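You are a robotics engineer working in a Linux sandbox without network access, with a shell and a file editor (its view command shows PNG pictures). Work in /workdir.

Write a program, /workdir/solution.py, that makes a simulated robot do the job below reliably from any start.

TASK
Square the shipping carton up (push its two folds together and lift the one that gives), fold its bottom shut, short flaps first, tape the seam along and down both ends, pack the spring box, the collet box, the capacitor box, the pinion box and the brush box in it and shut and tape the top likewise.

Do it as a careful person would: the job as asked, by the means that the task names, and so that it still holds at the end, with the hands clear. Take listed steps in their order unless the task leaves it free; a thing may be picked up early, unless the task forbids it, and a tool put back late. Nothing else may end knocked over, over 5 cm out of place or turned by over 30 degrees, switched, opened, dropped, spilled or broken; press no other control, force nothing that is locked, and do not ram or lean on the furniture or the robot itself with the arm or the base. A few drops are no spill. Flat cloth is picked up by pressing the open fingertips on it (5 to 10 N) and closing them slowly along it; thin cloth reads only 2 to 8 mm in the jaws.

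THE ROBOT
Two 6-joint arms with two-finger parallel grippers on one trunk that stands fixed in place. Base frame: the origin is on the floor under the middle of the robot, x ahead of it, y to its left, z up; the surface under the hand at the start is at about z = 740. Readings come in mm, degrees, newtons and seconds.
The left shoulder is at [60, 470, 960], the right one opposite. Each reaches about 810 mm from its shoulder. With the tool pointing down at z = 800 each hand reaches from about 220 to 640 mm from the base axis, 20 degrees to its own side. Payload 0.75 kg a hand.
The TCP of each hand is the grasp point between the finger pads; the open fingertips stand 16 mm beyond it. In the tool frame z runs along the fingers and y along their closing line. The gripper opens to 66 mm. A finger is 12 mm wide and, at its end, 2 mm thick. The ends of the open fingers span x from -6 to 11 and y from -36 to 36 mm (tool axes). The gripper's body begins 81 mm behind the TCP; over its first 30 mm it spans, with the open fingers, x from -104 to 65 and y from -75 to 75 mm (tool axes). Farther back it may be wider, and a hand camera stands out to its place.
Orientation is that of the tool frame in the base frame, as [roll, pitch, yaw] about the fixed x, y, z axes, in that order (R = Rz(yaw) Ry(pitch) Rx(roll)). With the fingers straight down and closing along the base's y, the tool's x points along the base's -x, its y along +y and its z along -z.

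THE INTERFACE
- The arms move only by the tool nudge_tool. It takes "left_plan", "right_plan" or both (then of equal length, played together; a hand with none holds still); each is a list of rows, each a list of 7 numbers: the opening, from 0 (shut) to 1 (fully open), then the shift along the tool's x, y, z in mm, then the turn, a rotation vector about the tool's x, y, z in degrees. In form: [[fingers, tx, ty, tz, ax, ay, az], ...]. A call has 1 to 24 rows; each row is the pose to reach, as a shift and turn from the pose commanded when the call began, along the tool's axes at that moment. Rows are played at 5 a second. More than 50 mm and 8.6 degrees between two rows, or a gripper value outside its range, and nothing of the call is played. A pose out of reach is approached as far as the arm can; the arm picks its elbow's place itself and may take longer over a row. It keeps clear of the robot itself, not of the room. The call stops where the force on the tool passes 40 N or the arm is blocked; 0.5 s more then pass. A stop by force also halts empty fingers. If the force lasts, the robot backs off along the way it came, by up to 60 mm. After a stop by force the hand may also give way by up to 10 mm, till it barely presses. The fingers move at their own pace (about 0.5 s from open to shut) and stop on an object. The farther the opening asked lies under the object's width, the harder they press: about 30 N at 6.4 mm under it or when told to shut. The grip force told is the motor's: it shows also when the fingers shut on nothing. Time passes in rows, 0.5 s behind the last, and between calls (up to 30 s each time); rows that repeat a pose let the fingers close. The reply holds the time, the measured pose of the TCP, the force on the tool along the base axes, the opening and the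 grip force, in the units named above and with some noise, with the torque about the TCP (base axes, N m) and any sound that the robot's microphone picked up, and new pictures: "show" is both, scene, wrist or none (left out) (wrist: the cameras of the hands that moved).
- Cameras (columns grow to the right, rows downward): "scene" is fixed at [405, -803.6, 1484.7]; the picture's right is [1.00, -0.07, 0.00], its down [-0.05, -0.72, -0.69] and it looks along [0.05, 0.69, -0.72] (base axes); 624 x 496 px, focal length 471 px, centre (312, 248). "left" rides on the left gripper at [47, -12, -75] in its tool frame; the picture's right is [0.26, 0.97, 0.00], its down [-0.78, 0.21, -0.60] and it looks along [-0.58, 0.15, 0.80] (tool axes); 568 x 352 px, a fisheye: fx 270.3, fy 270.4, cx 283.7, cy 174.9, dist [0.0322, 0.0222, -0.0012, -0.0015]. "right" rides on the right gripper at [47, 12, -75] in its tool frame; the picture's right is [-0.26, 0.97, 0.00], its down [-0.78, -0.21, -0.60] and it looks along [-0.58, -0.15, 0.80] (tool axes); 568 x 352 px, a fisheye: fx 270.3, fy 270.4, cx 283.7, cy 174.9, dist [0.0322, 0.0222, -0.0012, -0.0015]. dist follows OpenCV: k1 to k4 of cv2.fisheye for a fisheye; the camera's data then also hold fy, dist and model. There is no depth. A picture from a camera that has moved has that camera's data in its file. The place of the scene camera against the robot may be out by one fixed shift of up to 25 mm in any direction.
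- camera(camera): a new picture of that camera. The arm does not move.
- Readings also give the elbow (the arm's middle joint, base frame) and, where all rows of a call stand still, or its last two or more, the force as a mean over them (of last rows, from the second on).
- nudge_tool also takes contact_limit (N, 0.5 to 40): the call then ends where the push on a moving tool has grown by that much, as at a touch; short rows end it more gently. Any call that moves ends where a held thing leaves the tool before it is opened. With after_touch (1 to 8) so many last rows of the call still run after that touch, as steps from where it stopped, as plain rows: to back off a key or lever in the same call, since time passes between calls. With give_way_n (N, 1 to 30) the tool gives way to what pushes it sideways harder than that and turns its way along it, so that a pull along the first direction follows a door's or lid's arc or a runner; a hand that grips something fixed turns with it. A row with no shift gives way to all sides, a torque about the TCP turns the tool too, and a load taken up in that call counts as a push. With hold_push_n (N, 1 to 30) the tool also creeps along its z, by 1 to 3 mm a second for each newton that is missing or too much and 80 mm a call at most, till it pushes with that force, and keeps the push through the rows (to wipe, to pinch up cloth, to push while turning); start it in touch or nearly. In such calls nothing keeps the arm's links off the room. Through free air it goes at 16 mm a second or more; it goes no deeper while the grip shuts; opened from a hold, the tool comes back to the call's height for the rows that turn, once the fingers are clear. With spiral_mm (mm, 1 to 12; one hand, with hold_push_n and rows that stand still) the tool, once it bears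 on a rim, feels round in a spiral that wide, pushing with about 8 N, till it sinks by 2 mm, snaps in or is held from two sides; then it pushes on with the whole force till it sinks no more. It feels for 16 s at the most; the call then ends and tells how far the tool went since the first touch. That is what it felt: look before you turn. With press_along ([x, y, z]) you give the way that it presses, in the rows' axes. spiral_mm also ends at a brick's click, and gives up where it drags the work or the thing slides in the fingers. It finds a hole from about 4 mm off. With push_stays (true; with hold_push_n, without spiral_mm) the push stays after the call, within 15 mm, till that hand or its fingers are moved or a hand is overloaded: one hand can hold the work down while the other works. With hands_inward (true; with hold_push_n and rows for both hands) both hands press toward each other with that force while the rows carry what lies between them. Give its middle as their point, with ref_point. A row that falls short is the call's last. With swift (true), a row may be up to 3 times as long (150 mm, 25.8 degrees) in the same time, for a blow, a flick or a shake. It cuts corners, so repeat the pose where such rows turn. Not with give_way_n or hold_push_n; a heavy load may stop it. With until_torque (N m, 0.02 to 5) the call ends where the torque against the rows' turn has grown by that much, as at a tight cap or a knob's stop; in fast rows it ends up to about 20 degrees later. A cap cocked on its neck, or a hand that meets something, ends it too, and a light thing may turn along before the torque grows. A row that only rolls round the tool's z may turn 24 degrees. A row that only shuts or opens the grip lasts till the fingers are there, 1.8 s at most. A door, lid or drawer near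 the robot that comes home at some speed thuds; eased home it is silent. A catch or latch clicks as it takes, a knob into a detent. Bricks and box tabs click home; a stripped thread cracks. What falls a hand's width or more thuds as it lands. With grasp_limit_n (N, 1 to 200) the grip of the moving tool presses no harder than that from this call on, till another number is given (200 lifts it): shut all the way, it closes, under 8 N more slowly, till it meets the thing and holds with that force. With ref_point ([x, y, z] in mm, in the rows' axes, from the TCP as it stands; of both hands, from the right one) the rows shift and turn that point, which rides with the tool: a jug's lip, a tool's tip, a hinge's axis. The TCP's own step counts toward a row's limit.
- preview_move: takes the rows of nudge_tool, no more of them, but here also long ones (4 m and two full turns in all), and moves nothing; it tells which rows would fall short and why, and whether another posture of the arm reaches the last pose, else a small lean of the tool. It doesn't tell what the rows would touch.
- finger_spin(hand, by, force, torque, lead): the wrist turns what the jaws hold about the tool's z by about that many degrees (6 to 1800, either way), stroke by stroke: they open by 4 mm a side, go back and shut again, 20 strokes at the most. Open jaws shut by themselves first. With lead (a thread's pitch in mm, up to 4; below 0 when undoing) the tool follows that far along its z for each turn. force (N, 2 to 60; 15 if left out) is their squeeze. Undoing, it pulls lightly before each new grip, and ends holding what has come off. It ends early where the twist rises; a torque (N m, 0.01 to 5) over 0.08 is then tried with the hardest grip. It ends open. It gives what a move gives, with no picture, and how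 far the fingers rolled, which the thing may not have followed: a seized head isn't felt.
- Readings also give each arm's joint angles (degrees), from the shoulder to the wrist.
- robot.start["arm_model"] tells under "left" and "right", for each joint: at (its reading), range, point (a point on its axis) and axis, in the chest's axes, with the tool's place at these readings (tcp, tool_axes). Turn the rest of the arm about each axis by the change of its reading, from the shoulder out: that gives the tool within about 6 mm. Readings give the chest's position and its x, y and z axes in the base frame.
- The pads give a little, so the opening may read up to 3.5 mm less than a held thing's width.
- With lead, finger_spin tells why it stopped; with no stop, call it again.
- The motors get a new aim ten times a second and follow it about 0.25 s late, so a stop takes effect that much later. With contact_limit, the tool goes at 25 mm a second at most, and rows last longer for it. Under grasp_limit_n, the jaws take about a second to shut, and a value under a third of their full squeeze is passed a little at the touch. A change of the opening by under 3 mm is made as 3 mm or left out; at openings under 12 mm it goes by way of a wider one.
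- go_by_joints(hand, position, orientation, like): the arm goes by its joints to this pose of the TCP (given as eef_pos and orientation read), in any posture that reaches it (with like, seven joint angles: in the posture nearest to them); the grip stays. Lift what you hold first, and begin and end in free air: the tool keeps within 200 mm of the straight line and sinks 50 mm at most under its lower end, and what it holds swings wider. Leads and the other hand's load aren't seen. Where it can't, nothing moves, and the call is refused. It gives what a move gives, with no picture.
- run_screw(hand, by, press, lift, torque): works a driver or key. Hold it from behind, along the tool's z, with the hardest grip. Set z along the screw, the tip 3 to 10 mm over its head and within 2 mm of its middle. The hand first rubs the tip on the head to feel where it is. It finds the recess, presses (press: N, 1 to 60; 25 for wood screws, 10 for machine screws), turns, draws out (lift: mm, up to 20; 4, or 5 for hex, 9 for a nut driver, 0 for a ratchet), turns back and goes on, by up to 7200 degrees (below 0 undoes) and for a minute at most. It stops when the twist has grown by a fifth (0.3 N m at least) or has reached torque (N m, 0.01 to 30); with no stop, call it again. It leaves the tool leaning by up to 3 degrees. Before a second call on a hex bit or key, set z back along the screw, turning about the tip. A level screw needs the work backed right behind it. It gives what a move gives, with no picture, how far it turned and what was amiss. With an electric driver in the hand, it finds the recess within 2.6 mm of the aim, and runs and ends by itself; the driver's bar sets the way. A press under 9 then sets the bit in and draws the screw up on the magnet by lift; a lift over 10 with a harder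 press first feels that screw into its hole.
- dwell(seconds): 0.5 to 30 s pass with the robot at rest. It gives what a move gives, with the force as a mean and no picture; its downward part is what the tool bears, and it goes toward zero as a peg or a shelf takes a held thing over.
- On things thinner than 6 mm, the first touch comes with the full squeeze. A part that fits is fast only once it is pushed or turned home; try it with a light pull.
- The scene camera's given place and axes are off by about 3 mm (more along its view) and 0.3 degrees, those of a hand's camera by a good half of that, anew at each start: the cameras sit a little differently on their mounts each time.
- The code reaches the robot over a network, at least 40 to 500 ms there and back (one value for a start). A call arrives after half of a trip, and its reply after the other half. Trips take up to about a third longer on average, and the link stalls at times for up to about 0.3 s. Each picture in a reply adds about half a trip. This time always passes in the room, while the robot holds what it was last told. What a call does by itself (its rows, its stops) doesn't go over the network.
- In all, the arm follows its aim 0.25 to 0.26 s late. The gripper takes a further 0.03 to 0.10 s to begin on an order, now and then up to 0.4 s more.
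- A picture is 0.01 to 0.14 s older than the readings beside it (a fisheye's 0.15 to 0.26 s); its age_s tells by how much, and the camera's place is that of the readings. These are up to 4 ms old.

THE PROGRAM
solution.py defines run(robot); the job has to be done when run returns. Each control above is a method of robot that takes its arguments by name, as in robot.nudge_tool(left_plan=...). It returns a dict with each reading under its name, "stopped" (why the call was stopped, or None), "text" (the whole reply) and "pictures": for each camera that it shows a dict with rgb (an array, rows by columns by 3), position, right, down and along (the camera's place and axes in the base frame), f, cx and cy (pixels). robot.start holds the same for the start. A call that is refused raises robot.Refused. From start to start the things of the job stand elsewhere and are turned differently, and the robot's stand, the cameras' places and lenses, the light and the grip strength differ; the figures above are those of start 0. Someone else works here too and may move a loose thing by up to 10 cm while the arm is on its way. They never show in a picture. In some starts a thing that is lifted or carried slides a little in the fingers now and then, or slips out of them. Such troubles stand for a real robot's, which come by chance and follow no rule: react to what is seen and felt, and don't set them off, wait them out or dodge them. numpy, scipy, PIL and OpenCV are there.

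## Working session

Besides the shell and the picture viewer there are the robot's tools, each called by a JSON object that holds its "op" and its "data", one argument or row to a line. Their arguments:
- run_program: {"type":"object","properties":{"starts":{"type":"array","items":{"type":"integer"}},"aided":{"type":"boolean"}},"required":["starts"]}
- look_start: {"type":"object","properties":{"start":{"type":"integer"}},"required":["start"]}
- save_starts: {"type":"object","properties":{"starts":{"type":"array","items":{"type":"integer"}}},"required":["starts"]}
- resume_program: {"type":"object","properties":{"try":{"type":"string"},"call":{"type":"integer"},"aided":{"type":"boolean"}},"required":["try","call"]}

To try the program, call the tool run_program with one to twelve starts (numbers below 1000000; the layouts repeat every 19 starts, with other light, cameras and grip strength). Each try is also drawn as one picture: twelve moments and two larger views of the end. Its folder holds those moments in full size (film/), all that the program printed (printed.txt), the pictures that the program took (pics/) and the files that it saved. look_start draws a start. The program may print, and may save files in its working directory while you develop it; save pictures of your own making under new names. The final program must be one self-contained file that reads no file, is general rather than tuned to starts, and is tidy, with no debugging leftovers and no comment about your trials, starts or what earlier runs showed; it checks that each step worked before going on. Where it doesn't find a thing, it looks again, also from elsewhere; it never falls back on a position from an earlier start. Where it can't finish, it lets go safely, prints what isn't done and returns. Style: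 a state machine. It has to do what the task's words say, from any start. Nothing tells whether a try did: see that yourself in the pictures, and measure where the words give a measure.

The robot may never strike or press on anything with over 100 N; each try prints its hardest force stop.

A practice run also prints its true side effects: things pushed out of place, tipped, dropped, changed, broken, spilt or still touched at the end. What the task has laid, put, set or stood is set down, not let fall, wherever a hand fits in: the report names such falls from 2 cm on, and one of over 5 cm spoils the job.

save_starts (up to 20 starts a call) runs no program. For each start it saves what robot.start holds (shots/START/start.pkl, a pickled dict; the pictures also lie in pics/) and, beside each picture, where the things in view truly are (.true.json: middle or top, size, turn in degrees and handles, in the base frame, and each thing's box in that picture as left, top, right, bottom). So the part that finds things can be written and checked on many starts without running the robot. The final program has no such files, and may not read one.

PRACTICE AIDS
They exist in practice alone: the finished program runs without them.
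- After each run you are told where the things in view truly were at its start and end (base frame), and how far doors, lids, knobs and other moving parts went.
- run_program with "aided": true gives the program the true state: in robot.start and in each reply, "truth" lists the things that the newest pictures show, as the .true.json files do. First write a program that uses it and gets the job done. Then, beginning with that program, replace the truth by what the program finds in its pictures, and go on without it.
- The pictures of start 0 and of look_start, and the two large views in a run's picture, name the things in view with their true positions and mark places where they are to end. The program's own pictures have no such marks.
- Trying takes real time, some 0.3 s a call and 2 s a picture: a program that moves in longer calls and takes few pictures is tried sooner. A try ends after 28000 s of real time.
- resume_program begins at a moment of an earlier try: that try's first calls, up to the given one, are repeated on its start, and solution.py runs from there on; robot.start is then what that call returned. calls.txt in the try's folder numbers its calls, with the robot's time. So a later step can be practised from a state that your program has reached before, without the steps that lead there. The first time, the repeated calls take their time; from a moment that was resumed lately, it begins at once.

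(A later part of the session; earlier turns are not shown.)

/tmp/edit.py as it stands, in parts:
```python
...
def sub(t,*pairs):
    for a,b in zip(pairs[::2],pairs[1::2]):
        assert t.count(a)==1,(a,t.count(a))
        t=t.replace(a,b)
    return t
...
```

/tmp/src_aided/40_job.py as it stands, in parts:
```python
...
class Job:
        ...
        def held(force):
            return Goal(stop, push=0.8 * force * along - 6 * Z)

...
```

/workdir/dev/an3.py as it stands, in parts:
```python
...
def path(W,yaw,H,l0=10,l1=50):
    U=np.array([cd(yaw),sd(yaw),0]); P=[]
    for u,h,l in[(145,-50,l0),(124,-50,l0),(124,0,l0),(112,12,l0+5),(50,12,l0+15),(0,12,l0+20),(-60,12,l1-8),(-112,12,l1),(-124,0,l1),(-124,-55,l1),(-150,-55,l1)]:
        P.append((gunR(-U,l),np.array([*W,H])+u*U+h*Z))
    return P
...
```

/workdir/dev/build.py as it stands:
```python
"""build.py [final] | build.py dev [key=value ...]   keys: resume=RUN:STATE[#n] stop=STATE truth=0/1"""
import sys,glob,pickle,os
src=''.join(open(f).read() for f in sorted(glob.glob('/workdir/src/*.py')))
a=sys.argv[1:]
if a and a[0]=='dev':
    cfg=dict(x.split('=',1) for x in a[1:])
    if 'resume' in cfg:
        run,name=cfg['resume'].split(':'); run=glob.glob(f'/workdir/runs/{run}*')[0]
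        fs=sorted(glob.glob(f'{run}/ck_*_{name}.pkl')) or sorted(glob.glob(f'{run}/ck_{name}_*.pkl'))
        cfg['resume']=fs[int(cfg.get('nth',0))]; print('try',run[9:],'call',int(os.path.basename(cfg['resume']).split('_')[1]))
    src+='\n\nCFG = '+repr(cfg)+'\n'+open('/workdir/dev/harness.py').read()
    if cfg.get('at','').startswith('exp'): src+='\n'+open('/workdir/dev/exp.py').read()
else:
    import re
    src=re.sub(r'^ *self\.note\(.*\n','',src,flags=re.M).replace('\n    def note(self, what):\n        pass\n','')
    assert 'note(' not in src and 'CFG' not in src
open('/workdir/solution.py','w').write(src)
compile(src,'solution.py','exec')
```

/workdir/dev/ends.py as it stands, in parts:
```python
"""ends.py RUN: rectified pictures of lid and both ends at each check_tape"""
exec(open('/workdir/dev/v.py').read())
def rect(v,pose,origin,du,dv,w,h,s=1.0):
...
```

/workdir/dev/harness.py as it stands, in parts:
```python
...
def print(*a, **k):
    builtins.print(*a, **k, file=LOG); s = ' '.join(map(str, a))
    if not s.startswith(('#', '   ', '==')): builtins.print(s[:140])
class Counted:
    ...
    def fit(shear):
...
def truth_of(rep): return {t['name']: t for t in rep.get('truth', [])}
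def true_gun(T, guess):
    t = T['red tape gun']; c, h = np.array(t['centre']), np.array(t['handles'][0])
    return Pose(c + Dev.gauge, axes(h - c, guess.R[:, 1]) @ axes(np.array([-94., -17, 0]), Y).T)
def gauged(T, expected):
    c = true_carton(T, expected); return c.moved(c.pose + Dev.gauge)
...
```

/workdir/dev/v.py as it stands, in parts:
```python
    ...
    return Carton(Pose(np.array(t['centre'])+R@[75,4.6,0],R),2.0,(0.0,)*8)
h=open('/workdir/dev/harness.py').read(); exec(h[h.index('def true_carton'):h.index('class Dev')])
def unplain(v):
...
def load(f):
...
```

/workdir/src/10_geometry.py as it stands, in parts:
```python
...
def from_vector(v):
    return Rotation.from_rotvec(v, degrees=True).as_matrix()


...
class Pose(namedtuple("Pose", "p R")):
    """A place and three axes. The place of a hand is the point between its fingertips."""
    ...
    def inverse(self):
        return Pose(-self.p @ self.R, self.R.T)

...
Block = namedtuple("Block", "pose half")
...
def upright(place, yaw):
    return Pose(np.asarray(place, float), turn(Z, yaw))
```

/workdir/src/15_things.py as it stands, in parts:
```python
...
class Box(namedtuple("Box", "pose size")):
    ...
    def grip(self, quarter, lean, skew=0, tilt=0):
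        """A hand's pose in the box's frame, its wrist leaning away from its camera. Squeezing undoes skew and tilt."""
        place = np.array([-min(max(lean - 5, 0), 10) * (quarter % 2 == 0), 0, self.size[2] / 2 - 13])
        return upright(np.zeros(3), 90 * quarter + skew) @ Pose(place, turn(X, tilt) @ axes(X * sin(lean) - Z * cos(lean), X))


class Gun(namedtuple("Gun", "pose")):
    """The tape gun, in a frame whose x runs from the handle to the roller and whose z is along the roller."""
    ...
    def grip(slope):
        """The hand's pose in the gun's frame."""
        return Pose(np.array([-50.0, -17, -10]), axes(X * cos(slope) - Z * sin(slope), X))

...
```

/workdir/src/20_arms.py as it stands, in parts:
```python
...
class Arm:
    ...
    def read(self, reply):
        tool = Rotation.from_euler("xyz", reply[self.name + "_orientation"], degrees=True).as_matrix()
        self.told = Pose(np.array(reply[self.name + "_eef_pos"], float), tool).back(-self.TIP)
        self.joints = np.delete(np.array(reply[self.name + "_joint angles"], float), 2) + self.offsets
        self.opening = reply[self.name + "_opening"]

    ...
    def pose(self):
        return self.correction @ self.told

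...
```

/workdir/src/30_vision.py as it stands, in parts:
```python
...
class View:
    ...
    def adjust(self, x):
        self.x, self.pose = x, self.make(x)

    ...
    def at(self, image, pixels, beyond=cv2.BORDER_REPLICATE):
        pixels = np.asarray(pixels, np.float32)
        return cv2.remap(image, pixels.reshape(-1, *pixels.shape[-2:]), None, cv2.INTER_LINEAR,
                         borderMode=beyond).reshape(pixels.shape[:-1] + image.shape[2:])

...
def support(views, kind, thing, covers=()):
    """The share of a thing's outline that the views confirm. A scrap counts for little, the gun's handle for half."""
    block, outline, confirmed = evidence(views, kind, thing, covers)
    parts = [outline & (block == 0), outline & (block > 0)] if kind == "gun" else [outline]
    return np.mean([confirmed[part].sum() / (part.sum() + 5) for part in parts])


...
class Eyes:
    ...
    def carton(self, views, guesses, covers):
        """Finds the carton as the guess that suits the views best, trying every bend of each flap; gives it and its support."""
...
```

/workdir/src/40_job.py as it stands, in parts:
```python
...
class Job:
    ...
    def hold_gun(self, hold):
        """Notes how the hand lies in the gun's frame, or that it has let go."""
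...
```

View /tmp/m.png

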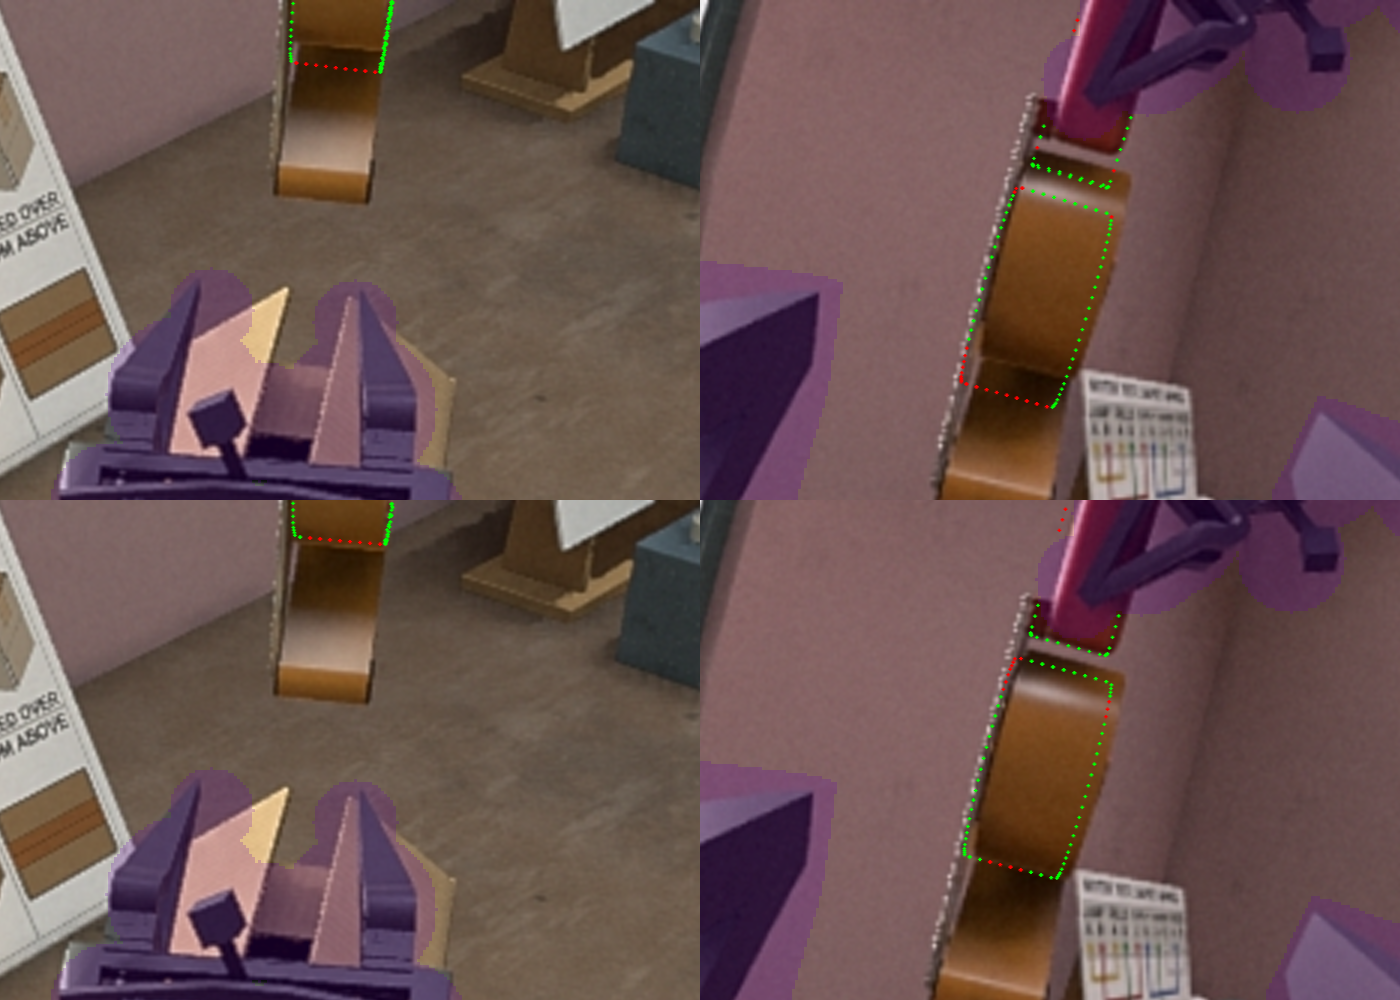

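```bash
cd /workdir; sed -n '/^def edges_in/,/^def spots/p' src/30_vision.py; sed -n '/^class Handle/,/^BOXES/p' src/15_things.py; grep -n "def tint" -A28 src/30_vision.py
```

```text
def edges_in(view, kind, blocks, covers=(), masked=True):
    """The points where a view should show a thing's outline, with the normal outward, or a carton's inner edges."""
    number, local, direction = edge_points(blocks, 9 if kind == "carton" else 5)
    points = places(blocks, number, local)
    pixel = view.project(points)
    keep = np.flatnonzero(view.shows(pixel) if masked else view.pose.local(points)[:, 2] > 0)
    depth = cast(blocks + list(covers), view.pose.p, view.rays(pixel[keep]))[0]
    keep = keep[depth > np.linalg.norm(points[keep] - view.pose.p, axis=1) - 2]
    tangent = view.project(points[keep] + direction[keep]) - pixel[keep]
    normal = tangent[:, ::-1] * [1, -1] / (np.linalg.norm(tangent, axis=1, keepdims=True) + 1e-9)
    beside = pixel[keep] + np.array([-3.5, -0.7, 0.7, 3.5])[:, None, None] * normal
    depth, _, face = cast(blocks, view.pose.p, view.rays(beside.reshape(-1, 2)))
    depth, face = depth.reshape(4, len(keep)), face.reshape(4, len(keep), 3)
    hit = depth < 1e5
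    outline = (hit[0] == hit[1]) & (hit[2] == hit[3]) & (hit[1] != hit[2])
    inner = hit.all(0) & ((np.abs((face[0] * face[3]).sum(1)) < 0.87) | (np.abs(depth[1] - depth[2]) > 25))
    useful = outline | inner & (kind == "carton")
    normal[hit[3] & outline] *= -1
    return Edges(number[keep][useful], local[keep][useful], pixel[keep][useful], normal[useful], outline[useful])


def contrasts(view, kind, edges, reach):
    """How strongly the picture shows each edge at each whole offset along its normal; brightly lit card has little colour."""
    if not len(edges.block):
        return np.zeros((0, 2 * reach + 1))
    across = np.arange(-reach - 3, reach + 4)[:, None] * edges.normal[:, None]
    along = np.array([-1.5, 0, 1.5])[:, None, None, None] * (edges.normal[:, None, ::-1] * [1, -1])
    pixels = edges.pixel[:, None] + across + along

    def drop(image, weights):
        return ndimage.correlate1d(view.at(image, pixels).mean(0), weights, axis=1)[:, 3:-3]

    step = [0.25, 0.35, 0.4, 0, -0.4, -0.35, -0.25]
    outline = np.maximum(drop(view.tint(kind), step), 0.7 * ramp(drop(view.light, step), 0.1, 0.45) if kind == "carton" else 0)
    inner = np.tanh(np.abs(drop(view.light, [0.1, 0.35, 0.55, 0, -0.55, -0.35, -0.1])) / 0.25)
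    shown = ndimage.minimum_filter1d(view.shows(pixels[1]), 5, axis=1)[:, 3:-3]
    return np.where(edges.outline[:, None], outline, 0.8 * inner) * shown


def evidence(views, kind, thing, covers=()):
    """For each point on a thing's edges: its block, whether it is on the outline, and whether its view confirms it."""
    blocks = thing.blocks()
    edges = [edges_in(view, kind, blocks, covers) for view in views]
    confirmed = [contrasts(view, kind, found, 2).max(1) > 0.3 for view, found in zip(views, edges)]
    return np.concatenate([e.block for e in edges]), np.concatenate([e.outline for e in edges]), np.concatenate(confirmed)


def support(views, kind, thing, covers=()):
    """The share of a thing's outline that the views confirm. A scrap counts for little, the gun's handle for half."""
    block, outline, confirmed = evidence(views, kind, thing, covers)
    parts = [outline & (block == 0), outline & (block > 0)] if kind == "gun" else [outline]
    return np.mean([confirmed[part].sum() / (part.sum() + 5) for part in parts])


def merit(views, carton, covers):
    """How many of the pictures' edges a carton explains, less those that it claims in vain."""
    edges = [edges_in(view, "carton", carton.blocks(), covers) for view in views]
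    return sum((np.minimum(contrasts(view, "carton", found, 3).max(1), 0.8) - 0.35) @ np.where(found.outline, 1, 0.5)
               for view, found in zip(views, edges))


def slid(thing, x):
    """The thing shifted over the table by the first two numbers and turned by the third."""
    return thing.moved(thing.pose.turned(Z, x[2]) + [x[0], x[1], 0])


def fit(views, kind, make, spread, reaches, covers=()):
    """Adjusts a thing and the cameras till its edges lie on those in the pictures.

    `make` builds the thing from numbers that are 0 to within `spread`; edges are sought within `reaches` pixels.
    """
    count = len(spread)
    spread = np.concatenate([spread] + [view.spread for view in views])
    x = np.concatenate([np.zeros(count)] + [view.x for view in views])
    for reach in reaches:
        shapes = [make(x[:count] + step).blocks() for step in np.vstack([np.zeros(count), 0.1 * np.eye(count)])]
        slopes, misses, weights = [], [], []
        for index, view in enumerate(views):
            edges = edges_in(view, kind, shapes[0], covers)
            points = [places(shape, edges.block, edges.local) for shape in shapes]
            moved = [view.project(p) for p in points[1:]]
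            moved += [view.project(points[0], view.make(view.x + step)) for step in 0.1 * np.eye(6)]
            slope = np.zeros((len(edges.block), len(x)))
            slope[:, np.r_[:count, count + 6 * index + np.arange(6)]] = ((moved - edges.pixel) * edges.normal).sum(2).T / 0.1
            offsets, seen = np.arange(-reach, reach + 1), contrasts(view, kind, edges, reach)
            best = (np.minimum(seen, 0.8 + 0.2 * seen) * np.exp(-(offsets / reach) ** 2)).argmax(1)
            strength = seen[np.arange(len(best)), best]
            peak = np.maximum(seen - 0.5 * strength[:, None], 0) * (np.abs(offsets - offsets[best, None]) <= 2)
            slopes.append(slope)
            misses.append(peak @ offsets / (peak.sum(1) + 1e-9))
            weights.append(ramp(strength, 0.15, 0.6) * np.where(edges.outline, 1, 0.5))
        slopes, misses, weights = np.vstack(slopes), np.concatenate(misses), np.concatenate(weights)
        change, scale = np.zeros(len(x)), max(reach / 4, 0.8)
        for tolerance in (2 * scale, scale, scale):
            trusted = slopes.T * weights / (1 + ((misses - slopes @ change) / tolerance) ** 2) / (1.5 * scale) ** 2
            change = np.linalg.solve(trusted @ slopes + np.diag(spread ** -2), trusted @ misses - x / spread ** 2)
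        x = x + change
        for view, part in zip(views, x[count:].reshape(-1, 6)):
            view.adjust(part)
    return make(x[:count])


def search(views, kind, thing, radius, turns, count=3):
    """Slides and turns a thing over the table; gives it at the few places where its outline suits the views best."""
    stride = 12 if kind == "carton" else 7
    steps = np.arange(-radius, radius + 1, stride)
    shifts = np.array(list(itertools.product(steps, steps, [0])), float)
    scores, turned = np.zeros((len(turns), len(shifts))), [thing.moved(thing.pose.turned(Z, angle)) for angle in turns]
    for view in views:
        blur = np.clip(0.6 * stride * view.focal[0] / norm(thing.pose.p - view.pose.p), 1.5, 7)
        tint = cv2.GaussianBlur(np.minimum(view.tint(kind), 1), (0, 0), blur)
        for score, option in zip(scores, turned):
            blocks = option.blocks()
            edges = edges_in(view, kind, blocks, masked=False)
            some = np.flatnonzero(edges.outline)[::edges.outline.sum() // 50 + 1]
            if len(some):
                pixels = view.project(places(blocks, edges.block[some], edges.local[some]) + shifts[:, None])
                inside, outside = (view.at(tint, pixels + side * 1.3 * blur * edges.normal[some]) for side in (-1, 1))
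                score += ((inside - outside) * view.shows(pixels)).mean(1)
    found = []
    for _ in range(count):
        angle, place = np.unravel_index(scores.argmax(), scores.shape)
        found.append(turned[angle].moved(turned[angle].pose + shifts[place]))
        scores[np.ix_(np.abs(np.array(turns) - turns[angle]) < 20, np.linalg.norm(shifts - shifts[place], axis=1) < 30)] = -9
    return found


def spots(views, kind, height, covers=()):
class Handle(Gun):
    """What a hand's camera sees of the tape gun from close by."""

    def blocks(self):
        return [Block(self.pose @ upright([-86.5, -17, 1], 0), np.array([62.0, 10, 18]))]


BOXES = {"spring": (60, 40, 26), "collet": (70, 42, 30), "capacitor": (66, 46, 32), "pinion": (50, 50, 36),
104:    def tint(self, kind):
105-        """How much each pixel has the colour of a kind of thing: 0 for not at all, 1 or more for plainly."""
106-        if kind not in self.tints:
107-            chroma = self.chroma - self.table
108-            if kind == "carton":
109-                tint = ramp(chroma @ [-0.5, 1], 0.01, 0.13) * ramp(chroma[..., 0], -0.4, -0.25)
110-            elif kind == "gun":
111-                tint = np.maximum(self.tint("handle"), self.tint("tape hue"))
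112-            elif kind in BOXES:
113-                tint = np.maximum(self.tint(kind + " hue"), self.tint("glare"))
114-            elif kind in ("table", "glare"):
115-                unlike = np.linalg.norm(chroma, axis=2)
116-                light = self.light - np.median(self.light[unlike <= max(0.05, unlike.min())])
117-                if kind == "table":
118-                    tint = ramp(unlike, 0.12, 0.06) * ramp(light, -0.8, -0.5)
119-                else:
120-                    tint = ramp(unlike, 0.07, 0.15) * ramp(light, 0, 0.15)
121-            else:
122-                hue, least = self.HUES[kind.split()[0]]
123-                a, b = (chroma + [0.17, 0.13]).transpose(2, 0, 1)
124-                off_hue = np.abs(wrap(np.degrees(np.arctan2(b, a)) - hue))
125-                tint = 3 * ramp(np.hypot(a, b), least, least + 0.48) * ramp(off_hue, 26, 16)
126-                tint = cv2.morphologyEx(tint, cv2.MORPH_CLOSE, np.ones((3, 3)))
127-            self.tints[kind] = tint.astype(np.float32)
128-        return self.tints[kind]
129-
130-
131-# ---------------------------------------------------------------- fitting shapes to pictures
132-
```

```bash
cd /workdir; cat > dev/held.py <<'E'
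exec(open('/workdir/dev/v.py').read())
h=open('/workdir/dev/harness.py').read()
class Dev: gauge=None
exec(h[h.index('def true_gun'):h.index('def gauged')])
import os
if not os.path.exists('/tmp/held.txt'):
    fs=[]
    for f in sorted(glob.glob('/workdir/runs/1[12][0-9]_*/rec_*.pkl')):
        d=pickle.load(open(f,'rb'))
        if d.get('caller')=='tape' and len(d['pics'])==2 and 'red tape gun' in d['truth']: fs.append(f)
    open('/tmp/held.txt','w').write('\n'.join(fs))
FS=open('/tmp/held.txt').read().split()
class Nosed(Gun):
    def blocks(s):
        return Gun.blocks(s)+[Block(s.pose@upright(s.ROLLER+[0,0,2],45*i),np.array([12.,5,24])) for i in range(4)]
def variant(r,cls,shifts,sx,pivots=(0,14,-14,28)):
    views,hold,covers=r.views,r.gun_hold,r.carton.blocks()
    hand, starts, results = r.arms[1].pose, [view.x for view in views], []
    for pivot in pivots:
        for shift in shifts:
            h0=hold+shift*X
            def make(x): return cls(hand @ Pose(x[:3], from_vector(x[3:] + pivot * Y)) @ h0.inverse())
            gun = fit(views, "gun", make, [sx, 0.5, sx, 0.3, 10, 0.3], (20, 14, 10, 7, 5, 3, 3), covers)
            results.append((gun.pose.inverse() @ hand, support(views, "gun", gun, covers)))
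            for view, start in zip(views, starts): view.adjust(start)
        if max(s for _,s in results) > 0.8: break
    return max(results, key=lambda result: result[1])
V=eval(sys.argv[1]); out=[]
for f in FS[int(sys.argv[2])::int(sys.argv[3])]:
    r=load(f); Dev.gauge=r.gauge; hand=r.arms[1].pose; row=[]
    for v in V:
        hold,share=variant(r,*v); g=hand@hold.inverse(); t=true_gun(r.truth,g)
        row.append([*(g.R.T@(g.at(Gun.ROLLER)-t.at(Gun.ROLLER))),share])
    th=t.inverse()@hand; out.append((r.name,th.p,row))
pickle.dump(out,open(f'/tmp/held_{sys.argv[2]}.pkl','wb'))
E
cat > dev/held2.py <<'E'
import pickle,numpy as np
np.set_printoptions(suppress=True, precision=1, linewidth=200)
o=sum((pickle.load(open(f'/tmp/held_{i}.pkl','rb')) for i in (0,1)),[])
T=np.array([x[1] for x in o]); E=np.array([x[2] for x in o]); print(len(o),'true hold',np.percentile(T,[0,5,50,95,100],axis=0).T)
for k in range(E.shape[1]):
    e=E[:,k]; print(k,'x',np.percentile(e[:,0],[0,5,50,95,100]),'y',np.percentile(e[:,1],[0,5,50,95,100]),'n>8:',(np.abs(e[:,:2]).max(1)>8).sum(),'share',np.round(np.percentile(e[:,3],[0,5,50])*100))
for x,e in zip(o,E):
    if np.abs(e[:,:2]).max()>8: print(x[0],x[1],*[r[:2] for r in e])
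E
python dev/held.py "[]" 0 1000; wc -w /tmp/held.txt; V="[(Gun,(0,),6),(Nosed,(0,),6),(Gun,(5,),6),(Nosed,(5,),6)]"; time (python dev/held.py "$V" 0 2 & python dev/held.py "$V" 1 2; wait); python dev/held2.py
```

```text
172 /tmp/held.txt
172 true hold [[-58.  -51.2 -44.2 -38.5 -35.3]
 [-21.3 -20.3 -17.3 -15.1 -12.5]
 [-14.  -11.7  -7.7  -0.7   1.1]]
0 x [-4.5 -1.7  1.7  6.3 15.7] y [-4.8 -4.  -1.2  1.3  4.2] n>8: 6 share [67. 72. 80.]
1 x [-3.5 -2.   1.5  6.  11.9] y [-4.2 -2.8 -0.1  2.3  4.6] n>8: 4 share [63. 68. 75.]
2 x [-4.9 -2.2  1.1  4.7  8.7] y [-4.8 -3.9 -1.1  1.3  4.2] n>8: 1 share [67. 71. 79.]
3 x [-4.2 -2.4  1.1  5.6 11.4] y [-4.2 -2.9 -0.1  2.3  4.7] n>8: 2 share [64. 68. 75.]
113_start106:746 [-44.7 -17.3  -0.4] [2.2 1. ] [11.4 -0. ] [1.6 0.9] [10.8 -0.1]
113_start116:753 [-41.9 -16.8  -0.7] [ 9.1 -1.3] [1.3 0.6] [ 8.7 -1.4] [0.8 0.5]
122_start2014:303 [-39.1 -15.8  -1. ] [ 6.9 -1.7] [ 8.3 -1.8] [ 4.7 -1.6] [ 7.7 -1.8]
123_start2039:400 [-43.  -16.9  -7.3] [15.1 -1.8] [-2.2 -0.9] [-1.4 -1.7] [-2.6 -1. ]
112_start84:238 [-37.5 -16.5  -5.2] [ 8.3 -3.9] [-3.5 -1.8] [-4.2 -2.7] [-4.2 -1.8]
113_start106:255 [-44.2 -17.6   0.7] [-0.   0.2] [11.9 -0.5] [-0.5  0.1] [11.4 -0.6]
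121_start2017:789 [-45.7 -15.8 -12.3] [ 5.9 -1.4] [ 8.1 -2. ] [ 0.5 -0.9] [ 7.7 -2. ]
123_start2032:751 [-40.3 -19.6  -5.2] [13.4 -0.2] [-0.4  1. ] [-1.4 -0.1] [-0.8  1. ]
123_start2039:293 [-41.5 -17.1  -6.2] [14.6 -2. ] [-2.  -1.2] [-1.3 -1.9] [-2.4 -1.3]
123_start2039:509 [-41.1 -16.7  -6.2] [15.7  1.2] [-1.4  2.1] [-0.6  1.3] [-1.8  2. ]Traceback (most recent call last):
  File "/workdir/dev/held.py", line 34, in <module>
    th=t.inverse()@hand; out.append((r.name,th.p,row))
       ^
NameError: name 't' is not defined

real	1m31.055s
user	2m58.654s
sys	0m0.692s
```

```bash
cd /workdir; python - <<'E'
import sys,re; sys.path.insert(0,'/workdir/dev'); from ed import F
F('40').sub('self.hold_gun(Gun.grip(34))','self.hold_gun(Gun.grip(34) + 5 * X)')
E
rm -rf keep/src_129; cp -r src keep/src_129; python dev/build.py dev
```

```text
(no output)
```

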